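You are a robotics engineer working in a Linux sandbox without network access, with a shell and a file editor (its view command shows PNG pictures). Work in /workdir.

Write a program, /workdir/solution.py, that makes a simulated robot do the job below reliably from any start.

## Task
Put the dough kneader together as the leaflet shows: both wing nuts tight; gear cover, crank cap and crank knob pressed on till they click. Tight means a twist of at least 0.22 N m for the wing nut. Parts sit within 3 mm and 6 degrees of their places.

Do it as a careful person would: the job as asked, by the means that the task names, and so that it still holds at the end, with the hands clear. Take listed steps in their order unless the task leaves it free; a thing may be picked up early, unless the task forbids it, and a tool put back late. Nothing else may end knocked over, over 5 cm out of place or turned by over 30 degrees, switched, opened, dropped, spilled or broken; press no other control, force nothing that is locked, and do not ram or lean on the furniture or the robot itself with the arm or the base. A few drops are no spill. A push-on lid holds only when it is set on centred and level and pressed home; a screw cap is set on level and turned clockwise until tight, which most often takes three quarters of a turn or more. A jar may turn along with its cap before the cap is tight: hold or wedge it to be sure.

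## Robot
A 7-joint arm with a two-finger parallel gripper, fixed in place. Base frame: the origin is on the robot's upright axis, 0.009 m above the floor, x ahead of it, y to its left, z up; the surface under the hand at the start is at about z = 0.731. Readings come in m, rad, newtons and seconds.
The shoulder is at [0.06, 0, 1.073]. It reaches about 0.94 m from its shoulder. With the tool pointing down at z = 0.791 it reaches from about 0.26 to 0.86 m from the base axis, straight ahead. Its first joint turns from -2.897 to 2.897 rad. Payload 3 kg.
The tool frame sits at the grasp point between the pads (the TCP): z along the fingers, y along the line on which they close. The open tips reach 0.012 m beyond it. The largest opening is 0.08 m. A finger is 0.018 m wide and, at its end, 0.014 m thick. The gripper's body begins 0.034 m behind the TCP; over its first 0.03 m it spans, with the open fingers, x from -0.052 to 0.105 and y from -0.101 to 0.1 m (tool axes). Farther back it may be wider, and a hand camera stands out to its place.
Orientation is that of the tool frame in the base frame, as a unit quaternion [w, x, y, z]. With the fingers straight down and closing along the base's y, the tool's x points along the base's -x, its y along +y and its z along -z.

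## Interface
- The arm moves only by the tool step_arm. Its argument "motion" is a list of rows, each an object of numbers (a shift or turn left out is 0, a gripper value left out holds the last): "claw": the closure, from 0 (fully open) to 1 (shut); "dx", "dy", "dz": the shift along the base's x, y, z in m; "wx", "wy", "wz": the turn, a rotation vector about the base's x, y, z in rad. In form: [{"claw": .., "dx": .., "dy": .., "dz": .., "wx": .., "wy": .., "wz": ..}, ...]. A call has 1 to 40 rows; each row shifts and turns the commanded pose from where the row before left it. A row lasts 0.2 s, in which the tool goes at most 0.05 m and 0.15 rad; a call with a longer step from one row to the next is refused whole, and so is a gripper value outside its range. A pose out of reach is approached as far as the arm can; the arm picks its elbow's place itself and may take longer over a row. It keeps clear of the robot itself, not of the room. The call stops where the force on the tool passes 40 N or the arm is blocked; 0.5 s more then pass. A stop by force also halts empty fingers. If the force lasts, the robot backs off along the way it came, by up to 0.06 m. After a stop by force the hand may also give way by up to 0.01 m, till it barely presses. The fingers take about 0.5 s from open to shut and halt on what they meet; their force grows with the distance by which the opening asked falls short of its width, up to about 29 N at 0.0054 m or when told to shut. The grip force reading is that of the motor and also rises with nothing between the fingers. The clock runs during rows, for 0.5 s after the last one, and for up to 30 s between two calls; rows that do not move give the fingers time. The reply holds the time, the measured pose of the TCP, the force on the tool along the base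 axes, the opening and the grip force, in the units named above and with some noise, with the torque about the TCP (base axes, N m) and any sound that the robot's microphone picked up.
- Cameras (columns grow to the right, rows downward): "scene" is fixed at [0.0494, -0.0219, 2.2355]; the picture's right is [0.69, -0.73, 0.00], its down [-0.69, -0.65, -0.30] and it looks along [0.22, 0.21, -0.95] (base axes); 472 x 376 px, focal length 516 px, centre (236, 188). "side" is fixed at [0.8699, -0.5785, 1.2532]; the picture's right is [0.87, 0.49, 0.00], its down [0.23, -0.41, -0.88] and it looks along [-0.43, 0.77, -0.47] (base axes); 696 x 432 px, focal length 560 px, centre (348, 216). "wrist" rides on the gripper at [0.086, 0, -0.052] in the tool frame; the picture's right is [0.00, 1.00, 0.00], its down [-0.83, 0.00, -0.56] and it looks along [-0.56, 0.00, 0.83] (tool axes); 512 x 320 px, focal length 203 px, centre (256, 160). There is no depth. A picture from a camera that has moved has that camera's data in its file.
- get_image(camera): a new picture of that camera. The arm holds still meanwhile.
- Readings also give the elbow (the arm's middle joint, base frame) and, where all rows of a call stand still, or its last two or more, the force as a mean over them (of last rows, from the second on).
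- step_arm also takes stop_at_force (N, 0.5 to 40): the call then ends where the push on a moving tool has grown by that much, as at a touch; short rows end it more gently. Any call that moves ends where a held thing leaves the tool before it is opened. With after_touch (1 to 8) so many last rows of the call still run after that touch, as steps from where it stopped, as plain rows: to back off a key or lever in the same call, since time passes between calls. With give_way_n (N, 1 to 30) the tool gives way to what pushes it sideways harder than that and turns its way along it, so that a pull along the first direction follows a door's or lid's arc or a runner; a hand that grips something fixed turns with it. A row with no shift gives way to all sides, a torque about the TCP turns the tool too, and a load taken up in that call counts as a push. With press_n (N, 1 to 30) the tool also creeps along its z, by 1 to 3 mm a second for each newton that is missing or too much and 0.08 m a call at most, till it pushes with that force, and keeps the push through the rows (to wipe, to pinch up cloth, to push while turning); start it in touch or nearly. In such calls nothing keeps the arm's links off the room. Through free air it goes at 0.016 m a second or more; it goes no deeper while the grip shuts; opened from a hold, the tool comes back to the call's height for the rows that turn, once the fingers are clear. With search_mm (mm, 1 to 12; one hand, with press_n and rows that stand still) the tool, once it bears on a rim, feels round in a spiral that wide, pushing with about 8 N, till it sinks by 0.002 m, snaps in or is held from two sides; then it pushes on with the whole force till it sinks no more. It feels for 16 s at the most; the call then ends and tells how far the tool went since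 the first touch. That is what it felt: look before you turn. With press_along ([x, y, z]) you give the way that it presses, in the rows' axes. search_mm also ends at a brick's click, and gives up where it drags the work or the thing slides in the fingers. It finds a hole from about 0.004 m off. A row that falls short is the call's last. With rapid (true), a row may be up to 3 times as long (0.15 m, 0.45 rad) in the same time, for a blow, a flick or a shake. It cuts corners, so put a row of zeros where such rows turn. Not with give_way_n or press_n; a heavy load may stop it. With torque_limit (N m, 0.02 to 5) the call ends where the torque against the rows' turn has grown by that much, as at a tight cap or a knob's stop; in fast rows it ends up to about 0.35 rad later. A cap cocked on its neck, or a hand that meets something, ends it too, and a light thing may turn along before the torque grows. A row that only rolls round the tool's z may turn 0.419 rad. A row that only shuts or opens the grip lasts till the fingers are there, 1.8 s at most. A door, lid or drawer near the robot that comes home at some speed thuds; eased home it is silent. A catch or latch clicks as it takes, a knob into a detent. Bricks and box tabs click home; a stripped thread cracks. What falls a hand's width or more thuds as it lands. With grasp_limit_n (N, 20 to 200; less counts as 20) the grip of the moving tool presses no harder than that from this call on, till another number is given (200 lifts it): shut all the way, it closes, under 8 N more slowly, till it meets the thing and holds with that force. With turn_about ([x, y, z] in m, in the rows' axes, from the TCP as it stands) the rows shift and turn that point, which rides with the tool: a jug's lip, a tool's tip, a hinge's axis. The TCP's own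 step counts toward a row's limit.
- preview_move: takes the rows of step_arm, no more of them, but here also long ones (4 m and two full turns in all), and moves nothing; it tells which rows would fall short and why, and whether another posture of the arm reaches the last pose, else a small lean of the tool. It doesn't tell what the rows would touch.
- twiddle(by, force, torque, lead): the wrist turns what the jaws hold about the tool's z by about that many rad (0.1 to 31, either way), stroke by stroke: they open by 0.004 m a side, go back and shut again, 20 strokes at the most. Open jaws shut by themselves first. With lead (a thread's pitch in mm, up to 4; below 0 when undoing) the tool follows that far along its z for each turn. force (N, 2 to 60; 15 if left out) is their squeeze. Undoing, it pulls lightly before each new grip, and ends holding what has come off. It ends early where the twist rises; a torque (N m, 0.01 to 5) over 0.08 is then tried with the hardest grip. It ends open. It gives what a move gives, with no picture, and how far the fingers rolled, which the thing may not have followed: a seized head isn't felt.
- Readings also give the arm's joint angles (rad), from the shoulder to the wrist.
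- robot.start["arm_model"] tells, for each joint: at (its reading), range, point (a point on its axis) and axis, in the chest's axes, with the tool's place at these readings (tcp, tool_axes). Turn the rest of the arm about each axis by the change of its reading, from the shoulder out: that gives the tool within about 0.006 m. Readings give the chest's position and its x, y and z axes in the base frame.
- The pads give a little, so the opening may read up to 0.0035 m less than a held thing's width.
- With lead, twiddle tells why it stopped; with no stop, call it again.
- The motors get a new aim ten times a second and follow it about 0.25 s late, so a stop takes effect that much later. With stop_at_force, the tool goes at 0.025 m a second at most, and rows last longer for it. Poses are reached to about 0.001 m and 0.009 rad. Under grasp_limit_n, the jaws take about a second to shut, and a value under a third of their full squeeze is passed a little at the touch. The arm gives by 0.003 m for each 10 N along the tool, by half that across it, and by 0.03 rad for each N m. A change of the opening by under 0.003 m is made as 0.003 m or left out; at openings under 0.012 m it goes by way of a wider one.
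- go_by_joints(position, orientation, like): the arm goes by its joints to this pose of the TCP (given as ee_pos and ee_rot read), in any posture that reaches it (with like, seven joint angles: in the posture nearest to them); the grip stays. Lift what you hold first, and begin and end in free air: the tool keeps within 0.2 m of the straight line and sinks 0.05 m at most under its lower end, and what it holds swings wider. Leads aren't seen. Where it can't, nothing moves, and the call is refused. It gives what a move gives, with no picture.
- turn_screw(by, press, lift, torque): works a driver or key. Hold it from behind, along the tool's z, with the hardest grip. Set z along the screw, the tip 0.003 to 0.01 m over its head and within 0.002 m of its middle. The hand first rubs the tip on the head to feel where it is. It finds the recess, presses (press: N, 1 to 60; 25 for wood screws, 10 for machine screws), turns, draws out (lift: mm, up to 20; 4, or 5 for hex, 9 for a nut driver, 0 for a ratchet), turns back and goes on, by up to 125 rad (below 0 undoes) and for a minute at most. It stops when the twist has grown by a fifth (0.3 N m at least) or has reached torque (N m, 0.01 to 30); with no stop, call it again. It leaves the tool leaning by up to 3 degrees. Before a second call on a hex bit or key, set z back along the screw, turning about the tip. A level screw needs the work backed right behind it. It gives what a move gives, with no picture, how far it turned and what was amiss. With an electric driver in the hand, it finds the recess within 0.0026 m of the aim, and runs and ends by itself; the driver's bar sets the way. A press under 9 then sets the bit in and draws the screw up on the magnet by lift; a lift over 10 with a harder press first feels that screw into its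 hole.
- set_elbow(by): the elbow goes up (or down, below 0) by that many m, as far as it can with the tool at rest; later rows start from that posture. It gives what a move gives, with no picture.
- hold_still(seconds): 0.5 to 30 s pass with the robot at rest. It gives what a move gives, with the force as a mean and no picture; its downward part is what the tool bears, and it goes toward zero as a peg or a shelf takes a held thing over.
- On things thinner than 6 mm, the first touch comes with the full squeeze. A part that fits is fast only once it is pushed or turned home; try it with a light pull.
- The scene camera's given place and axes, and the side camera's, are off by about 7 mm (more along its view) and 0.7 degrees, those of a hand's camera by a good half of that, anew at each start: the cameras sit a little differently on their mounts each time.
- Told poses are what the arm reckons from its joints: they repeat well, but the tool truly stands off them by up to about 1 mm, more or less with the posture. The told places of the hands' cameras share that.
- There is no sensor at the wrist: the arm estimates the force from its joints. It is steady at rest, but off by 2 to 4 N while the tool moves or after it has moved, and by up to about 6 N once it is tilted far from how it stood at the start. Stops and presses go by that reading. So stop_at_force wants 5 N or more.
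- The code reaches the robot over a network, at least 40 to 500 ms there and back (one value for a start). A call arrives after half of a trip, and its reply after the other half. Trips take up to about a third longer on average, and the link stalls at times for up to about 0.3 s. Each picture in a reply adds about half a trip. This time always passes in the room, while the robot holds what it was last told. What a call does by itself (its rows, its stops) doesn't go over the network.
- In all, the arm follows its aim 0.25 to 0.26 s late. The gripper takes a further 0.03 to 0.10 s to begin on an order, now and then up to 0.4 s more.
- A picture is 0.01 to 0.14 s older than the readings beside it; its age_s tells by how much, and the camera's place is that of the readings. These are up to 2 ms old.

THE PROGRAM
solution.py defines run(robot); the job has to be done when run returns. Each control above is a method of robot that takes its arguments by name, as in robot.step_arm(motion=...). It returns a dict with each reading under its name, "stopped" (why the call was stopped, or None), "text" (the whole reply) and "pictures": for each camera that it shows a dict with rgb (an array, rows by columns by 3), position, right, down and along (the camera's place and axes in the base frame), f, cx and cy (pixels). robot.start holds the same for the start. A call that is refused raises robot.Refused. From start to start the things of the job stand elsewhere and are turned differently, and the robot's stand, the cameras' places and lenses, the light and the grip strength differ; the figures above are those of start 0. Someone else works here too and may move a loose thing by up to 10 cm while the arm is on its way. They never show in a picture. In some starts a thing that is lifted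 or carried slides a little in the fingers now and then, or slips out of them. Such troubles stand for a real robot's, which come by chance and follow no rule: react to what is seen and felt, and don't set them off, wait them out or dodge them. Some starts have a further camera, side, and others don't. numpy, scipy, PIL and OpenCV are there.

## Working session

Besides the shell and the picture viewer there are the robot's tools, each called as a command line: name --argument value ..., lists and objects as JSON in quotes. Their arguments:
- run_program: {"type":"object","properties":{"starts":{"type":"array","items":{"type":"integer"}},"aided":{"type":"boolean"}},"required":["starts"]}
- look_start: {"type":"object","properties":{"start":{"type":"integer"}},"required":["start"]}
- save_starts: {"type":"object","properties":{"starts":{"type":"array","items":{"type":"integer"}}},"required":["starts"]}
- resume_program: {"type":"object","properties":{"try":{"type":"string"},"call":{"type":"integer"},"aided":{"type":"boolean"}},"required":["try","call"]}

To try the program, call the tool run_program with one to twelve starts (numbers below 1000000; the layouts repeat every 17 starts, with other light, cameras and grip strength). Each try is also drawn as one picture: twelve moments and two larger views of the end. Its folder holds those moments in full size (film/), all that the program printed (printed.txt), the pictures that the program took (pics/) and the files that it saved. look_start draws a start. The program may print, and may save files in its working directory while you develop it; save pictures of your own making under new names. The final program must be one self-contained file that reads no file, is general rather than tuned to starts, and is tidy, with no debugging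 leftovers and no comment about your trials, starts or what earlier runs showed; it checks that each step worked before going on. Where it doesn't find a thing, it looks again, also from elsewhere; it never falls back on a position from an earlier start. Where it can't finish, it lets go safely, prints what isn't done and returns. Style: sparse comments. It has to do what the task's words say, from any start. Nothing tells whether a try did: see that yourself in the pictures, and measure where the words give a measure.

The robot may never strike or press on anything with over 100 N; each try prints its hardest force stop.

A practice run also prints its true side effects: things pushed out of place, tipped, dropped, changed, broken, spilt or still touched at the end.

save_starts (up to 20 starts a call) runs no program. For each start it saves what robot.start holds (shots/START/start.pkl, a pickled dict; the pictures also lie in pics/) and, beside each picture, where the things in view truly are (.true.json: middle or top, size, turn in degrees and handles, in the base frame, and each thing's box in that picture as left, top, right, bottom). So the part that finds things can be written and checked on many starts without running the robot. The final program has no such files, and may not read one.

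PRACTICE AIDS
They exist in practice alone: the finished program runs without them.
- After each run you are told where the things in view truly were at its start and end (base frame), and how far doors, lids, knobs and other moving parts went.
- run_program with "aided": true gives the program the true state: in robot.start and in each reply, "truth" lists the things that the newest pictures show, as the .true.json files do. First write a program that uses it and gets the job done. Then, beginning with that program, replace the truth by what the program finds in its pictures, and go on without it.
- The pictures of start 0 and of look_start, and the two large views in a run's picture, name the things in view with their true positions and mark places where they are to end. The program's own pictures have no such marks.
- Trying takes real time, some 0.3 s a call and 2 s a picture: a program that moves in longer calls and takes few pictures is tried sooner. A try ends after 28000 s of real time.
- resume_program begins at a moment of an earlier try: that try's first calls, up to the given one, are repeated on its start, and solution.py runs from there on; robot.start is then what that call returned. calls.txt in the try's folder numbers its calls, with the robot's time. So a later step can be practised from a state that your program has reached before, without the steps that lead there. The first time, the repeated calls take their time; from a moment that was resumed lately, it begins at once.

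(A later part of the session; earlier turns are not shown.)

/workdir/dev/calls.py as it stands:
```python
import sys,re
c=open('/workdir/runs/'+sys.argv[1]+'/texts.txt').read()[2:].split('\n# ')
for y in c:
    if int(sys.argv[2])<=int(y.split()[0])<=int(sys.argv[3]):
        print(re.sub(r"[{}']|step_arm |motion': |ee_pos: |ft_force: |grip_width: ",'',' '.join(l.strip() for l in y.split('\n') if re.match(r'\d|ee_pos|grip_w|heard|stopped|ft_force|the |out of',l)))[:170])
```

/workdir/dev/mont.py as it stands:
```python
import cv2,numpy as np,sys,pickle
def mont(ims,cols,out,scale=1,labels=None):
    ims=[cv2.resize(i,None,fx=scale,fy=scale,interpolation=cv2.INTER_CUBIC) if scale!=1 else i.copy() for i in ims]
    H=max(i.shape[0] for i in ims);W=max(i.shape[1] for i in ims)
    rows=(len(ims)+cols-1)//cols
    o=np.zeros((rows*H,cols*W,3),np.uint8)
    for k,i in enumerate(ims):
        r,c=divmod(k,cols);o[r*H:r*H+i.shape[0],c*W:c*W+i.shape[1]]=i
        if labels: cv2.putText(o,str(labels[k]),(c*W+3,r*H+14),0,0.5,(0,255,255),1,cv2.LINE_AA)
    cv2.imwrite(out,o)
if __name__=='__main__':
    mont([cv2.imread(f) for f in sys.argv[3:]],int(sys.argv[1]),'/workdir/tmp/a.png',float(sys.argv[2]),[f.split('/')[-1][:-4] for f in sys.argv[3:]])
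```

run_program --starts '[68,69,70,71,72,73,74,75,76,77,78,79]'

```text
start 68: the program ran to its end; ended at 2217 s after 1150 calls; force stops 0; side effects: none; picture: runs/034_start68/film.png
truly, at the start (base frame, m): kneader base middle [0.422, 0.288, 0.815], turned -45.0 degrees; kneader bowl middle [0.219, 0.653, 0.797], turned 132.0 degrees; drive shaft middle [0.285, 0.436, 0.817], turned -49.0 degrees; dough blade middle [0.028, 0.505, 0.776], turned 132.0 degrees; pillar sleeve middle [0.384, 0.521, 0.804], turned -49.0 degrees; pillar sleeve middle [0.335, 0.479, 0.804], turned -49.0 degrees; kneader bridge middle [0.677, -0.012, 0.778], turned 41.0 degrees; post washer middle [0.458, 0.044, 0.76], turned -49.0 degrees; post washer middle [0.494, 0.002, 0.76], turned -49.0 degrees; brass bush middle [0.624, 0.035, 0.759], turned -49.0 degrees; large gear middle [0.84, 0.206, 0.752], turned -123.0 degrees; steel pinion middle [0.587, 0.143, 0.78], turned -78.0 degrees; kneader crank middle [0.355, 0.117, 0.757], turned 136.0 degrees; breaker rod middle [0.16, 0.414, 0.792], turned -49.0 degrees; water dripper middle [0.105, 0.458, 0.774], turned 4.0 degrees; wing nut middle [0.498, -0.075, 0.755], turned 22.0 degrees
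truly, at the end (base frame, m): kneader base middle [0.421, 0.288, 0.815], turned -45.0 degrees; kneader bowl middle [0.422, 0.288, 0.809], turned 96.0 degrees; drive shaft middle [0.422, 0.288, 0.839], turned -105.0 degrees; dough blade middle [0.429, 0.296, 0.802], turned 74.0 degrees; pillar sleeve middle [0.506, 0.202, 0.816], turned -57.0 degrees; pillar sleeve middle [0.337, 0.373, 0.816], turned -17.0 degrees; kneader bridge middle [0.421, 0.288, 0.883], turned -45.0 degrees; post washer middle [0.505, 0.203, 0.877], turned -139.0 degrees; post washer middle [0.337, 0.373, 0.877], turned -146.0 degrees; brass bush middle [0.421, 0.287, 0.876], turned 48.0 degrees; large gear middle [0.422, 0.288, 0.893], turned -46.0 degrees; steel pinion middle [0.445, 0.264, 0.905], turned 134.0 degrees; kneader crank middle [0.467, 0.242, 0.924], turned -45.0 degrees; breaker rod middle [0.382, 0.328, 0.852], turned -31.0 degrees; water dripper middle [0.475, 0.235, 0.883], turned 35.0 degrees; wing nut middle [0.337, 0.373, 0.887], turned -39.0 degrees
The kneader is put together.

start 69: the program ran to its end; ended at 1921 s after 964 calls; force stops 0; side effects: none; picture: runs/034_start69/film.png
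truly, at the start (base frame, m): kneader base middle [0.467, 0.201, 0.819], turned -58.0 degrees; kneader bowl middle [0.338, 0.583, 0.801], turned -82.0 degrees; drive shaft middle [0.357, 0.37, 0.82], turned -60.0 degrees; dough blade middle [0.14, 0.511, 0.778], turned 70.0 degrees; pillar sleeve middle [0.469, 0.435, 0.808], turned -60.0 degrees; pillar sleeve middle [0.413, 0.403, 0.808], turned -60.0 degrees; kneader bridge middle [0.661, -0.142, 0.782], turned 30.0 degrees; post washer middle [0.456, -0.047, 0.764], turned -60.0 degrees; post washer middle [0.483, -0.095, 0.764], turned -60.0 degrees; brass bush middle [0.617, -0.086, 0.763], turned -60.0 degrees; large gear middle [0.834, 0.057, 0.756], turned 147.0 degrees; steel pinion middle [0.655, -0.005, 0.784], turned 17.0 degrees; kneader crank middle [0.401, -0.002, 0.761], turned 66.0 degrees; breaker rod middle [0.229, 0.37, 0.796], turned -60.0 degrees; water dripper middle [0.297, 0.206, 0.769], turned -156.0 degrees; wing nut middle [0.368, 0.079, 0.757], turned 139.0 degrees
truly, at the end (base frame, m): kneader base middle [0.465, 0.2, 0.819], turned -57.0 degrees; kneader bowl middle [0.465, 0.201, 0.813], turned -53.0 degrees; drive shaft middle [0.464, 0.2, 0.842], turned -117.0 degrees; dough blade middle [0.473, 0.206, 0.806], turned 61.0 degrees; pillar sleeve middle [0.53, 0.098, 0.82], turned -51.0 degrees; pillar sleeve middle [0.401, 0.301, 0.82], turned -30.0 degrees; kneader bridge middle [0.465, 0.2, 0.887], turned -57.0 degrees; post washer middle [0.401, 0.301, 0.881], turned -134.0 degrees; post washer middle [0.529, 0.099, 0.881], turned 32.0 degrees; brass bush middle [0.465, 0.2, 0.88], turned -115.0 degrees; large gear middle [0.464, 0.201, 0.897], turned 122.0 degrees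; steel pinion middle [0.483, 0.172, 0.909], turned 123.0 degrees; kneader crank middle [0.5, 0.145, 0.928], turned -57.0 degrees; breaker rod middle [0.434, 0.247, 0.856], turned -42.0 degrees; water dripper middle [0.506, 0.137, 0.886], turned -48.0 degrees; wing nut middle [0.53, 0.099, 0.891], turned -46.0 degrees
The kneader is put together.

start 70: the program ran to its end; ended at 1809 s after 990 calls; force stops 0; side effects: none; picture: runs/034_start70/film.png
truly, at the start (base frame, m): kneader base middle [0.403, 0.407, 0.804], turned -40.0 degrees; kneader bowl middle [0.128, 0.721, 0.786], turned 144.0 degrees; drive shaft middle [0.241, 0.529, 0.806], turned -39.0 degrees; dough blade middle [-0.003, 0.589, 0.766], turned 158.0 degrees; pillar sleeve middle [0.323, 0.63, 0.794], turned -39.0 degrees; pillar sleeve middle [0.282, 0.579, 0.794], turned -39.0 degrees; kneader bridge middle [0.705, 0.157, 0.768], turned 51.0 degrees; post washer middle [0.48, 0.173, 0.75], turned -39.0 degrees; post washer middle [0.522, 0.138, 0.75], turned -39.0 degrees; brass bush middle [0.645, 0.193, 0.749], turned -39.0 degrees; large gear middle [0.726, 0.301, 0.75], turned -39.0 degrees; steel pinion middle [0.804, 0.372, 0.762], turned -171.0 degrees; kneader crank middle [0.416, 0.207, 0.747], turned 46.0 degrees; breaker rod middle [0.121, 0.485, 0.782], turned -39.0 degrees; water dripper middle [0.098, 0.421, 0.755], turned 68.0 degrees; wing nut middle [0.239, 0.375, 0.742], turned -35.0 degrees
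truly, at the end (base frame, m): kneader base middle [0.403, 0.406, 0.804], turned -40.0 degrees; kneader bowl middle [0.403, 0.407, 0.798], turned 84.0 degrees; drive shaft middle [0.403, 0.407, 0.828], turned -103.0 degrees; dough blade middle [0.41, 0.415, 0.792], turned 77.0 degrees; pillar sleeve middle [0.494, 0.328, 0.806], turned -47.0 degrees; pillar sleeve middle [0.311, 0.484, 0.806], turned -13.0 degrees; kneader bridge middle [0.403, 0.406, 0.873], turned -40.0 degrees; post washer middle [0.311, 0.483, 0.867], turned -114.0 degrees; post washer middle [0.494, 0.328, 0.867], turned 48.0 degrees; brass bush middle [0.404, 0.407, 0.866], turned 31.0 degrees; large gear middle [0.403, 0.407, 0.883], turned -40.0 degrees; steel pinion middle [0.428, 0.384, 0.895], turned -40.0 degrees; kneader crank middle [0.452, 0.364, 0.914], turned -40.0 degrees; breaker rod middle [0.361, 0.442, 0.842], turned -30.0 degrees; water dripper middle [0.461, 0.358, 0.872], turned 85.0 degrees; wing nut middle [0.311, 0.483, 0.877], turned -31.0 degrees
The kneader is put together.

start 71: the program ran to its end; ended at 2012 s after 1035 calls; force stops 0; side effects: none; picture: runs/034_start71/film.png
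truly, at the start (base frame, m): kneader base middle [0.439, 0.463, 0.813], turned -48.0 degrees; kneader bowl middle [0.269, 0.769, 0.794], turned -50.0 degrees; drive shaft middle [0.302, 0.614, 0.814], turned -50.0 degrees; dough blade middle [0.11, 0.7, 0.774], turned -16.0 degrees; pillar sleeve middle [0.401, 0.697, 0.802], turned -50.0 degrees; pillar sleeve middle [0.352, 0.656, 0.802], turned -50.0 degrees; kneader bridge middle [0.69, 0.162, 0.776], turned 40.0 degrees; post washer middle [0.472, 0.22, 0.758], turned -50.0 degrees; post washer middle [0.507, 0.178, 0.758], turned -50.0 degrees; brass bush middle [0.638, 0.209, 0.757], turned -50.0 degrees; large gear middle [0.675, 0.281, 0.758], turned 173.0 degrees; steel pinion middle [0.528, 0.084, 0.77], turned -70.0 degrees; kneader crank middle [0.361, 0.339, 0.755], turned -38.0 degrees; breaker rod middle [0.176, 0.592, 0.79], turned -50.0 degrees; water dripper middle [0.236, 0.463, 0.763], turned 23.0 degrees; wing nut middle [0.303, 0.406, 0.75], turned 58.0 degrees
truly, at the end (base frame, m): kneader base middle [0.439, 0.463, 0.813], turned -48.0 degrees; kneader bowl middle [0.439, 0.464, 0.806], turned -68.0 degrees; drive shaft middle [0.439, 0.464, 0.836], turned -45.0 degrees; dough blade middle [0.441, 0.454, 0.8], turned -47.0 degrees; pillar sleeve middle [0.358, 0.551, 0.814], turned -37.0 degrees; pillar sleeve middle [0.52, 0.373, 0.814], turned -72.0 degrees; kneader bridge middle [0.438, 0.463, 0.881], turned -48.0 degrees; post washer middle [0.519, 0.374, 0.875], turned 17.0 degrees; post washer middle [0.358, 0.551, 0.875], turned 49.0 degrees; brass bush middle [0.439, 0.464, 0.874], turned -36.0 degrees; large gear middle [0.439, 0.464, 0.891], turned 131.0 degrees; steel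 pinion middle [0.461, 0.438, 0.903], turned -47.0 degrees; kneader crank middle [0.482, 0.414, 0.922], turned -47.0 degrees; breaker rod middle [0.4, 0.505, 0.85], turned -33.0 degrees; water dripper middle [0.49, 0.407, 0.88], turned 99.0 degrees; wing nut middle [0.519, 0.374, 0.885], turned 141.0 degrees
The kneader is put together.

start 72: the program ran to its end; ended at 2012 s after 953 calls; force stops 0; side effects: none; picture: runs/034_start72/film.png
truly, at the start (base frame, m): kneader base middle [0.506, 0.173, 0.81], turned -59.0 degrees; kneader bowl middle [0.349, 0.559, 0.792], turned -122.0 degrees; drive shaft middle [0.382, 0.344, 0.812], turned -57.0 degrees; dough blade middle [0.227, 0.413, 0.772], turned -141.0 degrees; pillar sleeve middle [0.491, 0.414, 0.799], turned -57.0 degrees; pillar sleeve middle [0.436, 0.379, 0.799], turned -57.0 degrees; kneader bridge middle [0.71, -0.152, 0.773], turned 33.0 degrees; post washer middle [0.5, -0.068, 0.755], turned -57.0 degrees; post washer middle [0.53, -0.114, 0.755], turned -57.0 degrees; brass bush middle [0.664, -0.099, 0.755], turned -57.0 degrees; large gear middle [0.559, -0.06, 0.756], turned 55.0 degrees; steel pinion middle [0.428, -0.031, 0.767], turned -105.0 degrees; kneader crank middle [0.665, 0.009, 0.76], turned -57.0 degrees; breaker rod middle [0.254, 0.338, 0.787], turned -57.0 degrees; water dripper middle [0.38, 0.075, 0.761], turned 105.0 degrees; wing nut middle [0.623, -0.13, 0.756], turned -19.0 degrees
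truly, at the end (base frame, m): kneader base middle [0.506, 0.173, 0.81], turned -60.0 degrees; kneader bowl middle [0.507, 0.174, 0.804], turned -166.0 degrees; drive shaft middle [0.507, 0.174, 0.834], turned -121.0 degrees; dough blade middle [0.498, 0.179, 0.798], turned 179.0 degrees; pillar sleeve middle [0.445, 0.277, 0.811], turned -51.0 degrees; pillar sleeve middle [0.567, 0.069, 0.811], turned -36.0 degrees; kneader bridge middle [0.507, 0.173, 0.878], turned -60.0 degrees; post washer middle [0.446, 0.277, 0.872], turned 27.0 degrees; post washer middle [0.567, 0.07, 0.872], turned -135.0 degrees; brass bush middle [0.507, 0.174, 0.872], turned -23.0 degrees; large gear middle [0.507, 0.174, 0.889], turned 118.0 degrees; steel pinion middle [0.523, 0.144, 0.9], turned -59.0 degrees; kneader crank middle [0.539, 0.117, 0.92], turned -59.0 degrees; breaker rod middle [0.479, 0.222, 0.847], turned -37.0 degrees; water dripper middle [0.546, 0.108, 0.878], turned 3.0 degrees; wing nut middle [0.445, 0.277, 0.882], turned 133.0 degrees
The kneader is put together.

start 73: the program ran to its end; ended at 2464 s after 1135 calls; force stops 0; side effects: none; picture: runs/034_start73/film.png
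truly, at the start (base frame, m): kneader base middle [0.38, 0.414, 0.82], turned -32.0 degrees; kneader bowl middle [0.118, 0.646, 0.802], turned -32.0 degrees; drive shaft middle [0.198, 0.509, 0.821], turned -32.0 degrees; dough blade middle [-0.02, 0.497, 0.781], turned -117.0 degrees; pillar sleeve middle [0.266, 0.619, 0.809], turned -32.0 degrees; pillar sleeve middle [0.232, 0.564, 0.809], turned -32.0 degrees; kneader bridge middle [0.707, 0.2, 0.783], turned 58.0 degrees; post washer middle [0.481, 0.187, 0.765], turned -32.0 degrees; post washer middle [0.528, 0.158, 0.765], turned -32.0 degrees; brass bush middle [0.642, 0.229, 0.764], turned -32.0 degrees; large gear middle [0.8, 0.427, 0.757], turned 179.0 degrees; steel pinion middle [0.611, 0.156, 0.785], turned 136.0 degrees; kneader crank middle [0.61, 0.331, 0.77], turned 148.0 degrees; breaker rod middle [0.085, 0.449, 0.797], turned -32.0 degrees; water dripper middle [0.217, 0.372, 0.77], turned 156.0 degrees; wing nut middle [0.412, 0.23, 0.757], turned 108.0 degrees
truly, at the end (base frame, m): kneader base middle [0.38, 0.413, 0.82], turned -32.0 degrees; kneader bowl middle [0.381, 0.414, 0.814], turned -62.0 degrees; drive shaft middle [0.381, 0.415, 0.843], turned -33.0 degrees; dough blade middle [0.371, 0.415, 0.807], turned -152.0 degrees; pillar sleeve middle [0.482, 0.35, 0.821], turned -7.0 degrees; pillar sleeve middle [0.279, 0.477, 0.821], turned -12.0 degrees; kneader bridge middle [0.38, 0.414, 0.888], turned -32.0 degrees; post washer middle [0.278, 0.477, 0.882], turned 63.0 degrees; post washer middle [0.482, 0.35, 0.882], turned -122.0 degrees; brass bush middle [0.38, 0.415, 0.881], turned -40.0 degrees; large gear middle [0.381, 0.415, 0.898], turned -33.0 degrees; steel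 pinion middle [0.409, 0.396, 0.91], turned 149.0 degrees; kneader crank middle [0.436, 0.38, 0.929], turned -31.0 degrees; breaker rod middle [0.333, 0.444, 0.857], turned 1.0 degrees; water dripper middle [0.445, 0.375, 0.887], turned -106.0 degrees; wing nut middle [0.278, 0.477, 0.892], turned 156.0 degrees
The kneader is put together.

start 74: the program ran to its end; ended at 2021 s after 1113 calls; force stops 0; side effects: none; picture: runs/034_start74/film.png
truly, at the start (base frame, m): kneader base middle [0.523, 0.383, 0.817], turned -55.0 degrees; kneader bowl middle [0.381, 0.764, 0.799], turned -132.0 degrees; drive shaft middle [0.42, 0.547, 0.819], turned -56.0 degrees; dough blade middle [0.188, 0.694, 0.776], turned 59.0 degrees; pillar sleeve middle [0.529, 0.619, 0.806], turned -56.0 degrees; pillar sleeve middle [0.474, 0.583, 0.806], turned -56.0 degrees; kneader bridge middle [0.754, 0.054, 0.78], turned 34.0 degrees; post washer middle [0.543, 0.137, 0.763], turned -56.0 degrees; post washer middle [0.574, 0.091, 0.763], turned -56.0 degrees; brass bush middle [0.707, 0.107, 0.762], turned -56.0 degrees; large gear middle [0.904, 0.219, 0.755], turned 140.0 degrees; steel pinion middle [0.758, 0.147, 0.782], turned -56.0 degrees; kneader crank middle [0.448, 0.233, 0.759], turned 163.0 degrees; breaker rod middle [0.293, 0.541, 0.794], turned -56.0 degrees; water dripper middle [0.38, 0.352, 0.768], turned 151.0 degrees; wing nut middle [0.813, -0.046, 0.755], turned 173.0 degrees
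truly, at the end (base frame, m): kneader base middle [0.523, 0.383, 0.817], turned -55.0 degrees; kneader bowl middle [0.524, 0.384, 0.811], turned -160.0 degrees; drive shaft middle [0.523, 0.384, 0.841], turned -56.0 degrees; dough blade middle [0.532, 0.39, 0.805], turned 64.0 degrees; pillar sleeve middle [0.592, 0.285, 0.818], turned -48.0 degrees; pillar sleeve middle [0.454, 0.481, 0.818], turned -29.0 degrees; kneader bridge middle [0.523, 0.383, 0.885], turned -55.0 degrees; brass bush middle [0.523, 0.384, 0.879], turned -112.0 degrees; large gear middle [0.523, 0.384, 0.896], turned -55.0 degrees; steel pinion middle [0.542, 0.356, 0.907], turned -54.0 degrees; kneader crank middle [0.56, 0.33, 0.927], turned -54.0 degrees; breaker rod middle [0.491, 0.429, 0.854], turned -34.0 degrees; water dripper middle [0.567, 0.322, 0.885], turned -100.0 degrees; wing nut middle [0.592, 0.285, 0.889], turned -41.0 degrees; wing nut middle [0.454, 0.481, 0.889], turned 141.0 degrees; gear cover middle [0.529, 0.375, 0.894], turned -55.0 degrees
The kneader is put together.

start 75: the program ran to its end; ended at 1075 s after 560 calls; force stops 0; side effects: none; picture: runs/034_start75/film.png
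truly, at the start (base frame, m): kneader base middle [0.429, -0.207, 0.808], turned -102.0 degrees; kneader bowl middle [0.598, 0.164, 0.79], turned 67.0 degrees; drive shaft middle [0.47, -0.007, 0.81], turned -103.0 degrees; dough blade middle [0.382, 0.186, 0.77], turned 13.0 degrees; pillar sleeve middle [0.597, -0.036, 0.797], turned -103.0 degrees; pillar sleeve middle [0.533, -0.021, 0.797], turned -103.0 degrees; kneader bridge middle [0.342, -0.588, 0.771], turned -13.0 degrees; post washer middle [0.256, -0.378, 0.754], turned -103.0 degrees; post washer middle [0.244, -0.432, 0.754], turned -103.0 degrees; brass bush middle [0.347, -0.517, 0.753], turned -103.0 degrees; large gear middle [0.48, -0.542, 0.754], turned -103.0 degrees; steel pinion middle [0.635, -0.557, 0.765], turned 69.0 degrees; kneader crank middle [0.61, -0.611, 0.75], turned -12.0 degrees; breaker rod middle [0.378, 0.081, 0.785], turned -103.0 degrees; water dripper middle [0.292, 0.037, 0.759], turned 174.0 degrees; wing nut middle [0.28, -0.168, 0.746], turned -178.0 degrees
truly, at the end (base frame, m): kneader base middle [0.429, -0.207, 0.808], turned -102.0 degrees; kneader bowl middle [0.43, -0.208, 0.802], turned -93.0 degrees; drive shaft middle [0.43, -0.207, 0.832], turned -160.0 degrees; dough blade middle [0.423, -0.216, 0.796], turned -100.0 degrees; pillar sleeve middle [0.403, -0.324, 0.809], turned -97.0 degrees; pillar sleeve middle [0.455, -0.089, 0.809], turned -83.0 degrees; kneader bridge middle [0.429, -0.206, 0.876], turned -102.0 degrees; post washer middle [0.454, -0.09, 0.871], turned 165.0 degrees; post washer middle [0.404, -0.324, 0.871], turned -8.0 degrees; brass bush middle [0.347, -0.517, 0.753], turned -103.0 degrees; large gear middle [0.48, -0.543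, 0.754], turned -103.0 degrees; steel pinion middle [0.635, -0.557, 0.765], turned 69.0 degrees; kneader crank middle [0.61, -0.611, 0.75], turned -12.0 degrees; breaker rod middle [0.378, 0.081, 0.785], turned -103.0 degrees; water dripper middle [0.292, 0.037, 0.759], turned 174.0 degrees; wing nut middle [0.28, -0.168, 0.746], turned -178.0 degrees
Stopped: the nut could not be fitted.
Not fitted: nut, bush, gear, pinion, cover, dripper, rod, crank, knob, cap

start 76: the program ran to its end; ended at 2176 s after 992 calls; force stops 0; side effects: none; picture: runs/034_start76/film.png
truly, at the start (base frame, m): kneader base middle [0.377, 0.405, 0.818], turned -39.0 degrees; kneader bowl middle [0.157, 0.677, 0.8], turned -41.0 degrees; drive shaft middle [0.214, 0.529, 0.82], turned -41.0 degrees; dough blade middle [0.022, 0.529, 0.779], turned -129.0 degrees; pillar sleeve middle [0.299, 0.628, 0.807], turned -41.0 degrees; pillar sleeve middle [0.256, 0.578, 0.807], turned -41.0 degrees; kneader bridge middle [0.668, 0.145, 0.781], turned 49.0 degrees; post washer middle [0.443, 0.167, 0.763], turned -41.0 degrees; post washer middle [0.485, 0.131, 0.763], turned -41.0 degrees; brass bush middle [0.609, 0.183, 0.762], turned -41.0 degrees; large gear middle [0.781, 0.447, 0.755], turned 16.0 degrees; steel pinion middle [0.378, 0.147, 0.775], turned 147.0 degrees; kneader crank middle [0.58, 0.287, 0.768], turned -41.0 degrees; breaker rod middle [0.093, 0.488, 0.795], turned -41.0 degrees; water dripper middle [0.347, 0.236, 0.769], turned 165.0 degrees; wing nut middle [0.523, 0.108, 0.764], turned 103.0 degrees
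truly, at the end (base frame, m): kneader base middle [0.377, 0.404, 0.818], turned -40.0 degrees; kneader bowl middle [0.378, 0.405, 0.812], turned -96.0 degrees; drive shaft middle [0.378, 0.405, 0.842], turned -42.0 degrees; dough blade middle [0.368, 0.407, 0.805], turned -163.0 degrees; pillar sleeve middle [0.47, 0.328, 0.819], turned -35.0 degrees; pillar sleeve middle [0.284, 0.48, 0.819], turned -18.0 degrees; kneader bridge middle [0.377, 0.404, 0.886], turned -39.0 degrees; post washer middle [0.285, 0.481, 0.88], turned 38.0 degrees; post washer middle [0.469, 0.328, 0.88], turned 41.0 degrees; brass bush middle [0.378, 0.405, 0.879], turned 29.0 degrees; large gear middle [0.378, 0.405, 0.896], turned 138.0 degrees; steel pinion middle [0.403, 0.383, 0.908], turned 141.0 degrees; kneader crank middle [0.427, 0.363, 0.927], turned -39.0 degrees; breaker rod middle [0.334, 0.44, 0.855], turned -10.0 degrees; water dripper middle [0.435, 0.357, 0.886], turned -121.0 degrees; wing nut middle [0.284, 0.481, 0.89], turned 148.0 degrees
The kneader is put together.

start 77: the program ran to its end; ended at 1843 s after 1006 calls; force stops 0; side effects: none; picture: runs/034_start77/film.png
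truly, at the start (base frame, m): kneader base middle [0.411, 0.492, 0.802], turned -45.0 degrees; kneader bowl middle [0.209, 0.778, 0.784], turned -45.0 degrees; drive shaft middle [0.256, 0.626, 0.804], turned -45.0 degrees; dough blade middle [0.173, 0.499, 0.763], turned 26.0 degrees; pillar sleeve middle [0.347, 0.718, 0.791], turned -45.0 degrees; pillar sleeve middle [0.301, 0.672, 0.791], turned -45.0 degrees; kneader bridge middle [0.681, 0.21, 0.765], turned 45.0 degrees; post washer middle [0.458, 0.248, 0.748], turned -45.0 degrees; brass bush middle [0.624, 0.252, 0.747], turned -45.0 degrees; large gear middle [0.81, 0.451, 0.74], turned 124.0 degrees; steel pinion middle [0.511, 0.154, 0.767], turned -171.0 degrees; kneader crank middle [0.689, 0.08, 0.744], turned 85.0 degrees; breaker rod middle [0.132, 0.594, 0.779], turned -45.0 degrees; water dripper middle [0.009, 0.724, 0.753], turned 40.0 degrees; wing nut middle [0.275, 0.455, 0.74], turned -61.0 degrees; wing nut middle [0.296, 0.368, 0.74], turned -103.0 degrees
truly, at the end (base frame, m): kneader base middle [0.411, 0.492, 0.802], turned -45.0 degrees; kneader bowl middle [0.412, 0.493, 0.796], turned -70.0 degrees; drive shaft middle [0.411, 0.493, 0.826], turned -49.0 degrees; dough blade middle [0.414, 0.483, 0.79], turned -50.0 degrees; pillar sleeve middle [0.327, 0.577, 0.803], turned -48.0 degrees; pillar sleeve middle [0.496, 0.407, 0.803], turned -24.0 degrees; kneader bridge middle [0.411, 0.492, 0.87], turned -45.0 degrees; brass bush middle [0.411, 0.493, 0.864], turned -36.0 degrees; large gear middle [0.411, 0.493, 0.881], turned 135.0 degrees; steel pinion middle [0.435, 0.469, 0.892], turned -44.0 degrees; kneader crank middle [0.458, 0.447, 0.912], turned -44.0 degrees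; breaker rod middle [0.373, 0.532, 0.839], turned -42.0 degrees; water dripper middle [0.465, 0.439, 0.87], turned 50.0 degrees; wing nut middle [0.496, 0.407, 0.874], turned 131.0 degrees; wing nut middle [0.327, 0.577, 0.874], turned -30.0 degrees; gear cover middle [0.419, 0.485, 0.879], turned -45.0 degrees
The kneader is put together.

start 78: the program ran to its end; ended at 1909 s after 1006 calls; force stops 0; side effects: none; picture: runs/034_start78/film.png
truly, at the start (base frame, m): kneader base middle [0.441, 0.371, 0.819], turned -42.0 degrees; kneader bowl middle [0.214, 0.65, 0.801], turned -42.0 degrees; drive shaft middle [0.269, 0.501, 0.821], turned -42.0 degrees; dough blade middle [0.051, 0.574, 0.781], turned -30.0 degrees; pillar sleeve middle [0.355, 0.598, 0.808], turned -42.0 degrees; pillar sleeve middle [0.312, 0.549, 0.808], turned -42.0 degrees; kneader bridge middle [0.716, 0.109, 0.782], turned 48.0 degrees; post washer middle [0.492, 0.135, 0.764], turned -42.0 degrees; post washer middle [0.533, 0.098, 0.764], turned -42.0 degrees; brass bush middle [0.657, 0.148, 0.764], turned -42.0 degrees; large gear middle [0.81, 0.36, 0.757], turned -19.0 degrees; steel pinion middle [0.732, 0.218, 0.784], turned -57.0 degrees; kneader crank middle [0.561, 0.163, 0.769], turned -52.0 degrees; breaker rod middle [0.147, 0.462, 0.796], turned -42.0 degrees; water dripper middle [0.233, 0.359, 0.77], turned 111.0 degrees; wing nut middle [0.309, 0.302, 0.757], turned -31.0 degrees
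truly, at the end (base frame, m): kneader base middle [0.44, 0.37, 0.819], turned -42.0 degrees; kneader bowl middle [0.441, 0.371, 0.813], turned -82.0 degrees; drive shaft middle [0.44, 0.371, 0.843], turned -105.0 degrees; dough blade middle [0.443, 0.361, 0.807], turned -45.0 degrees; pillar sleeve middle [0.351, 0.45, 0.82], turned -46.0 degrees; pillar sleeve middle [0.529, 0.289, 0.82], turned -22.0 degrees; kneader bridge middle [0.44, 0.369, 0.887], turned -42.0 degrees; post washer middle [0.351, 0.45, 0.881], turned -133.0 degrees; post washer middle [0.529, 0.289, 0.881], turned -137.0 degrees; brass bush middle [0.44, 0.37, 0.881], turned -35.0 degrees; large gear middle [0.44, 0.371, 0.898], turned 136.0 degrees; steel pinion middle [0.464, 0.347, 0.909], turned -41.0 degrees; kneader crank middle [0.488, 0.326, 0.929], turned -41.0 degrees; breaker rod middle [0.398, 0.408, 0.856], turned -26.0 degrees; water dripper middle [0.496, 0.319, 0.887], turned 164.0 degrees; wing nut middle [0.351, 0.45, 0.891], turned -35.0 degrees
The kneader is put together.

start 79: the program ran to its end; ended at 2125 s after 1055 calls; force stops 0; side effects: none; picture: runs/034_start79/film.png
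truly, at the start (base frame, m): kneader base middle [0.374, -0.299, 0.816], turned -129.0 degrees; kneader bowl middle [0.7, -0.047, 0.797], turned -25.0 degrees; drive shaft middle [0.51, -0.15, 0.817], turned -131.0 degrees; dough blade middle [0.582, 0.119, 0.774], turned 13.0 degrees; pillar sleeve middle [0.608, -0.235, 0.805], turned -131.0 degrees; pillar sleeve middle [0.559, -0.192, 0.805], turned -131.0 degrees; kneader bridge middle [0.124, -0.602, 0.779], turned -41.0 degrees; brass bush middle [0.162, -0.543, 0.76], turned -131.0 degrees; large gear middle [0.249, -0.608, 0.761], turned -150.0 degrees; steel pinion middle [0.058, -0.441, 0.781], turned -71.0 degrees; kneader crank middle [0.23, -0.235, 0.758], turned 93.0 degrees; breaker rod middle [0.469, -0.028, 0.793], turned -131.0 degrees; water dripper middle [0.279, -0.177, 0.766], turned -130.0 degrees; wing nut middle [0.469, -0.71, 0.753], turned 150.0 degrees; wing nut middle [0.121, -0.682, 0.755], turned -137.0 degrees; gear cover middle [0.291, -0.517, 0.768], turned 43.0 degrees
truly, at the end (base frame, m): kneader base middle [0.374, -0.299, 0.816], turned -129.0 degrees; kneader bowl middle [0.374, -0.298, 0.809], turned 19.0 degrees; drive shaft middle [0.374, -0.298, 0.839], turned 172.0 degrees; dough blade middle [0.383, -0.304, 0.803], turned -8.0 degrees; pillar sleeve middle [0.298, -0.393, 0.817], turned -120.0 degrees; pillar sleeve middle [0.449, -0.206, 0.817], turned -102.0 degrees; kneader bridge middle [0.374, -0.299, 0.884], turned -129.0 degrees; brass bush middle [0.375, -0.299, 0.877], turned -72.0 degrees; large gear middle [0.374, -0.298, 0.894], turned -128.0 degrees; steel pinion middle [0.353, -0.325, 0.906], turned 51.0 degrees; kneader crank middle [0.333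, -0.349, 0.925], turned -128.0 degrees; breaker rod middle [0.411, -0.255, 0.853], turned -120.0 degrees; water dripper middle [0.328, -0.358, 0.883], turned 153.0 degrees; wing nut middle [0.449, -0.206, 0.888], turned -118.0 degrees; wing nut middle [0.298, -0.393, 0.888], turned 60.0 degrees; gear cover middle [0.368, -0.307, 0.893], turned -129.0 degrees
The kneader is put together.
```

```bash
cd /workdir; for r in runs/034_*; do echo $r; grep -E 'TROUBLE|FAILED|untwist' $r/log.txt | cut -c1-140; done; grep -n "nut" runs/034_start75/log.txt | head -5; awk '/STEP 8 nut/{f=1} f' runs/034_start75/log.txt | cut -c1-170 | head -150
```

```text
runs/034_start68
TROUBLE the fingers missed the part 
TROUBLE the bridge does not sit right 
TROUBLE the bridge does not sit right 
runs/034_start69
runs/034_start70
runs/034_start71
TROUBLE something is in the way of the fingers 
runs/034_start72
runs/034_start73
TROUBLE the part slipped out of the fingers heard: thud | stopped in row 5: the held thing left the tool; the commanded pose is now the meas
TROUBLE the part slipped out of the fingers heard: thud | stopped in row 5: the held thing left the tool; the commanded pose is now the meas
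TROUBLE the part slipped out of the fingers heard: thud | stopped in row 6: the held thing left the tool; the commanded pose is now the meas
runs/034_start74
TROUBLE the part slipped out of the fingers heard: thud | stopped in row 5: the held thing left the tool; the commanded pose is now the meas
TROUBLE the part slipped out of the fingers stopped in row 4: the held thing left the tool; the commanded pose is now the measured one
runs/034_start75
TROUBLE the arm was stopped on its way stopped in row 11: the force on the tool changed by as much as was asked; the commanded pose now lies
TROUBLE the arm was stopped on its way stopped in row 10: the force on the tool changed by as much as was asked; the commanded pose now lies
TROUBLE the arm was stopped on its way stopped in row 11: the force on the tool changed by as much as was asked; the commanded pose now lies
TROUBLE the arm was stopped on its way stopped in row 11: the force on the tool changed by as much as was asked; the commanded pose now lies
TROUBLE the arm was stopped on its way stopped in row 11: the force on the tool changed by as much as was asked; the commanded pose now lies
TROUBLE the arm was stopped on its way stopped in row 10: the force on the tool changed by as much as was asked; the commanded pose now lies
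FAILED
runs/034_start76
TROUBLE the fingers missed the part 
runs/034_start77
runs/034_start78
runs/034_start79
TROUBLE the part slipped out of the fingers stopped in row 9: the held thing left the tool; the commanded pose is now the measured one
14:nut [499.32  51.12   0.41] yaw -122.9 tilt [ 0. -0.] 0.97
15:nut [  -5.88 -153.5    -0.3 ] yaw 104.3 tilt [ 0. -0.] 1.09
31:  grasp nut -2.2 [  0.   0. -14.] yaw -180.0 tilt [ 0. -0.] cost 0.0 roll 0.36 lean 0 w 16 True
32:  grasp nut -2.0 [  0.   0. -14.] yaw 0.0 tilt [ 0. -0.] cost 0.0 roll 0.69 lean 0 w 16 True
185:STEP 8 nut None
STEP 8 nut None
  review base [-0.06  0.29 -0.07] yaw 0.4 tilt [0. 0.] 0.75
  review bridge [ -0.5   -0.77 124.57] yaw -0.3 tilt [0. 0.]
  closeup nut [-0.87  0.14 -0.73] yaw 0.9 tilt [0. 0.] 1.09
  grasp nut -1.2 [  0.   0. -14.] yaw -180.0 tilt [0. 0.] cost 0.0 roll 0.38 lean 0 w 16 True
  in place nut [-0.14 -0.09 -0.03] yaw -0.0 tilt [0. 0.] 1.28
  closed 10.0 0.015 [ 1.3 -1.6  0.6] [-0.44 -0.4  -0.11] yaw -0.0 tilt [-0.1 -0.1]
   track [0.02 0.35 0.4 ] yaw -0.6 tilt [0.2 0.8] [0.62 0.62 0.62 0.35 0.61 0.62] 0.015
   track [0.02 0.47 0.43] yaw -0.5 tilt [0.1 1.4] [0.6  0.59 0.6  0.34 0.59 0.59] 0.015
  in place bridge [-0.14 -0.1   0.19] yaw -0.1 tilt [0. 0.] 1.20
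   track [-0.01  0.35  0.58] yaw -1.2 tilt [-0.3  1.7] [0.54 0.54 0.54 0.47 0.54 0.54] 0.015
  settled [-0.05 -0.07 10.76] yaw -0.6 tilt [ 0.3 -0. ] [0. 0. 0.]
  lower 0 [ 0.34 -0.3   7.96] yaw 0.0 tilt [ 0.3 -0.2] [ 2.4 -0.6  1.3] stopped in row 4: the force on the tool 
   track [-0.01  0.08  0.17] yaw 0.6 tilt [0.1 2.4] [0.62 0.61 0.61 0.5  0.6  0.61] 0.015
  press 5 [ 0.51 -0.12  7.54] yaw 1.9 tilt [-0. -1.] [ 0.7 -0.1  6.5] 
   nut [-0.02  0.01  6.61] yaw 1.5 tilt [ 0. -0.] 0.56
   nut [ 0.03 -0.1   5.91] yaw 32.7 tilt [0. 0.] 0.59
   nut [ 0.03 -0.13  4.91] yaw 28.9 tilt [0. 0.] 0.57
   nut [ 0.01 -0.14  4.54] yaw 30.8 tilt [0. 0.] 0.61
   nut [-0.03 -0.14  4.03] yaw 32.0 tilt [0. 0.] 0.57
   nut [-0.05 -0.13  3.19] yaw 35.0 tilt [0. 0.] 0.60
   nut [-0.   -0.25  2.68] yaw 37.6 tilt [0. 0.] 0.63
   nut [-0.05 -0.22  2.03] yaw 40.6 tilt [0. 0.] 0.64
   nut [-0.13 -0.14  1.35] yaw 43.4 tilt [0. 0.] 0.59
   nut [-0.18 -0.1   0.84] yaw 47.1 tilt [0. 0.] 0.64
   twist [0.14 0.12 0.04] [ 3.8 -4.8  0.5] 
   open [0.13 0.17 0.07]
   nut [-0.21 -0.11  0.27] yaw -146.5 tilt [0. 0.] 0.58
   twist [0.04 0.11 0.25] [-0.3 -6.1  0.4] 
   open [0.07 0.1  0.04]
   nut [-0.15 -0.19 -0.7 ] yaw 25.4 tilt [0. 0.] 0.60
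   twist [0.16 0.01 0.6 ] [ 1.  -0.7  0.4] 
   open [ 0.07  0.18 -0.01]
  review base [-0.42 -0.25 -0.23] yaw -0.0 tilt [ 0. -0.] 0.93
  review bridge [ -0.23  -0.78 124.57] yaw -0.2 tilt [0. 0.]
  review nut [-119.62   -0.14  134.34] yaw -173.8 tilt [ 0. -0.] 0.93
  PLACED nut [-0.21 -0.34 -0.26] 5.729113780366577e-08 0.9291875309593803
== state 8 call 469 pic 153 t 873.5 cpu 68 MB 263 09:56:13
STEP 9 nut None
  review base [ 0.44 -0.38  0.09] yaw -0.1 tilt [ 0. -0.] 0.78
  review bridge [ -0.77  -0.19 124.57] yaw -0.0 tilt [0. 0.]
  closeup nut [-0.36 -0.07  0.02] yaw -0.1 tilt [ 0. -0.] 1.08
  grasp nut -0.8 [  0.   0. -14.] yaw 0.0 tilt [ 0. -0.] cost 0.0 roll 0.69 lean 0 w 16 True
   tight [ 6.   -4.92 46.7 ] yaw 0.0 tilt [0. 0.]
   travel stopped stopped in row 11: the force on the tool changed by as much as was asked; the commanded pose now lies on the row's line, as far along as the tool got [ 
TROUBLE the arm was stopped on its way stopped in row 11: the force on the tool changed by as much as was asked; the commanded pose now lies on the row's line, as far alo
  review base [0.12 0.23 0.19] yaw -0.1 tilt [0. 0.] 0.77
  review bridge [ -0.82  -0.21 124.57] yaw 0.0 tilt [0. 0.]
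  closeup nut [ 0.12  0.26 -0.58] yaw 0.2 tilt [ 0. -0.] 1.08
  grasp nut 7.2 [ -0.   0. -14.] yaw 0.0 tilt [ 0. -0.] cost 0.0 roll 0.69 lean 0 w 16 True
   tight [ 6.07 -4.99 47.24] yaw -0.0 tilt [ 0. -0.]
   travel stopped stopped in row 10: the force on the tool changed by as much as was asked; the commanded pose now lies on the row's line, as far along as the tool got [ 
TROUBLE the arm was stopped on its way stopped in row 10: the force on the tool changed by as much as was asked; the commanded pose now lies on the row's line, as far alo
  review base [-0.17 -0.22  0.  ] yaw 0.1 tilt [0. 0.] 0.77
  review bridge [ -0.7   -0.16 124.57] yaw 0.0 tilt [0. 0.]
  closeup nut [ 0.04 -0.03 -0.  ] yaw -0.4 tilt [ 0. -0.] 1.08
  grasp nut 15.2 [  0.   0. -14.] yaw 0.0 tilt [ 0. -0.] cost 0.0 roll 0.68 lean 0 w 16 True
   tight [ 6.14 -4.98 46.78] yaw 0.0 tilt [ 0. -0.]
   travel stopped stopped in row 11: the force on the tool changed by as much as was asked; the commanded pose now lies on the row's line, as far along as the tool got [ 
TROUBLE the arm was stopped on its way stopped in row 11: the force on the tool changed by as much as was asked; the commanded pose now lies on the row's line, as far alo
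  review base [-0.12  0.04 -0.09] yaw -0.0 tilt [0. 0.] 0.78
  review bridge [ -0.68  -0.   124.57] yaw -0.0 tilt [0. 0.]
  closeup nut [ 0.01 -0.22  0.41] yaw 0.3 tilt [ 0. -0.] 1.09
  grasp nut 23.2 [  0.   0. -14.] yaw 0.0 tilt [0. 0.] cost 0.0 roll 0.69 lean 0 w 16 True
   tight [ 6.03 -4.96 46.64] yaw 0.0 tilt [0. 0.]
   travel stopped stopped in row 11: the force on the tool changed by as much as was asked; the commanded pose now lies on the row's line, as far along as the tool got [ 
TROUBLE the arm was stopped on its way stopped in row 11: the force on the tool changed by as much as was asked; the commanded pose now lies on the row's line, as far alo
  review base [ 0.12 -0.03 -0.09] yaw 0.1 tilt [0. 0.] 0.77
  review bridge [ -0.85  -0.01 124.57] yaw -0.0 tilt [0. 0.]
  closeup nut [-0.11  0.03 -0.07] yaw -0.1 tilt [0. 0.] 1.08
  grasp nut 31.2 [  0.   0. -14.] yaw 0.0 tilt [ 0. -0.] cost 0.0 roll 0.69 lean 0 w 16 True
   tight [ 6.04 -4.95 46.81] yaw 0.0 tilt [ 0. -0.]
   travel stopped stopped in row 11: the force on the tool changed by as much as was asked; the commanded pose now lies on the row's line, as far along as the tool got [ 
TROUBLE the arm was stopped on its way stopped in row 11: the force on the tool changed by as much as was asked; the commanded pose now lies on the row's line, as far alo
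  review base [ 0.17 -0.08 -0.22] yaw -0.0 tilt [0. 0.] 0.77
  review bridge [ -0.86  -0.07 124.57] yaw -0.0 tilt [ 0. -0.]
  closeup nut [ 0.11 -0.   -0.41] yaw -0.0 tilt [0. 0.] 1.07
  grasp nut 39.2 [ -0.   0. -14.] yaw 0.0 tilt [0. 0.] cost 0.0 roll 0.69 lean 0 w 16 True
   tight [ 6.11 -5.   47.09] yaw 0.0 tilt [0. 0.]
   travel stopped stopped in row 10: the force on the tool changed by as much as was asked; the commanded pose now lies on the row's line, as far along as the tool got [ 
TROUBLE the arm was stopped on its way stopped in row 10: the force on the tool changed by as much as was asked; the commanded pose now lies on the row's line, as far alo
FAILED
 the nut could not be fitted
```

```bash
cd /workdir; grep "travel stopped" runs/034_start75/log.txt | cut -c165-; grep -n "stop_at_force': 12" runs/034_start75/texts.txt | tail -7; python3 dev/calls.py 034_start75 478 490 | cut -c1-220; cat dev/pm.py
```

```text
got [ 4.13 -3.7  18.45] yaw -0.1 tilt [-0.4 -0.9] [-0.911, 0.056, 0.216, 3.023, -0.113, 0.049, -0.613]
got [ 5.32 -4.34 19.32] yaw -0.1 tilt [-0.2 -0.8] [-0.923, 0.054, 0.23, 3.019, -0.119, 0.056, -0.607]
got [ 3.98 -3.07 19.23] yaw -0.1 tilt [-0.6 -0.7] [-0.642, 0.051, -0.009, 3.026, 0.002, 0.049, -0.681]
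got [ 3.79 -3.93 19.01] yaw -0.0 tilt [-0.2 -0.5] [-0.504, 0.051, -0.115, 3.021, 0.12, 0.061, -0.775]
got [ 3.76 -3.61 16.99] yaw 0.0 tilt [-0.4 -0.6] [-0.681, 0.061, 0.021, 3.023, -0.017, 0.047, -0.677]
got [ 4.37 -3.4  18.79] yaw 0.5 tilt [-0.1 -0.1] [-0.745, 0.052, 0.075, 3.019, -0.056, 0.068, -0.654]
3658:# 382 step_arm {'motion': 4, 'stop_at_force': 12} 
4774:# 484 step_arm {'motion': 14, 'stop_at_force': 12} 
4911:# 499 step_arm {'motion': 14, 'stop_at_force': 12} 
5048:# 514 step_arm {'motion': 14, 'stop_at_force': 12} 
5185:# 529 step_arm {'motion': 14, 'stop_at_force': 12} 
5322:# 544 step_arm {'motion': 14, 'stop_at_force': 12} 
5459:# 559 step_arm {'motion': 14, 'stop_at_force': 12} 
478 18, rapid: True [0.305, -0.1872, 0.8353] [2.0, 0.2, 1.9] 0.08
479 get_image camera: wrist
480 15, rapid: True [0.3063, -0.1879, 0.8851] [1.1, -1.0, 0.9] 0.08
481 get_image camera: wrist
482 set_elbow by: 0.3 [0.3064, -0.1878, 0.885] [2.4, -1.5, 1.2] 0.08 out of reach, approached as far as the arm can: row 1
483 18, rapid: True [0.3026, -0.1859, 0.8295] [1.3, -0.5, 2.0] 0.0304
484 14, stop_at_force: 12 [0.2958, -0.1808, 0.8007] [-1.1, 0.2, 6.0] 0.0304 stopped in row 11: the force on the tool changed by as much as was asked; the commanded pose n
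485 18, rapid: True [0.4034, -0.3246, 0.9311] [0.7, -0.1, 1.5] 0.08
486 get_image camera: wrist
487 14, rapid: True [0.4039, -0.3243, 0.9308] [0.7, -0.3, 0.3] 0.08
488 get_image camera: wrist
489 15, rapid: True [0.4031, -0.3242, 0.9307] [0.5, -0.2, 0.9] 0.08
490 get_image camera: wrist
# montage by call number:  pm.py cols scale run:call ...
import sys,glob,re,cv2;sys.path.insert(0,'/workdir/dev')
from mont import mont
def picfile(run,call):
    n=[int(m) for m in re.findall(r'# (\d+) get_image',open(f'/workdir/runs/{run}/texts.txt').read())]
    fs=sorted(glob.glob(f'/workdir/runs/{run}/pics/*_wrist.png'),key=lambda f:int(f.split('/')[-1].split('_')[0]))
    fs=fs[len(fs)-len(n):];k=min(range(len(n)),key=lambda i:(n[i]<call)*1e4+abs(n[i]-call));return fs[k]
if __name__=='__main__':
    a=[x.split(':') for x in sys.argv[3:]]
    for k,x in enumerate(a):
        if len(x)==1: a[k]=[a[k-1][0],x[0]]
    mont([cv2.imread(picfile(r,int(c))) for r,c in a],int(sys.argv[1]),'/workdir/tmp/a.png',float(sys.argv[2]),[':'.join(x) for x in a])
```

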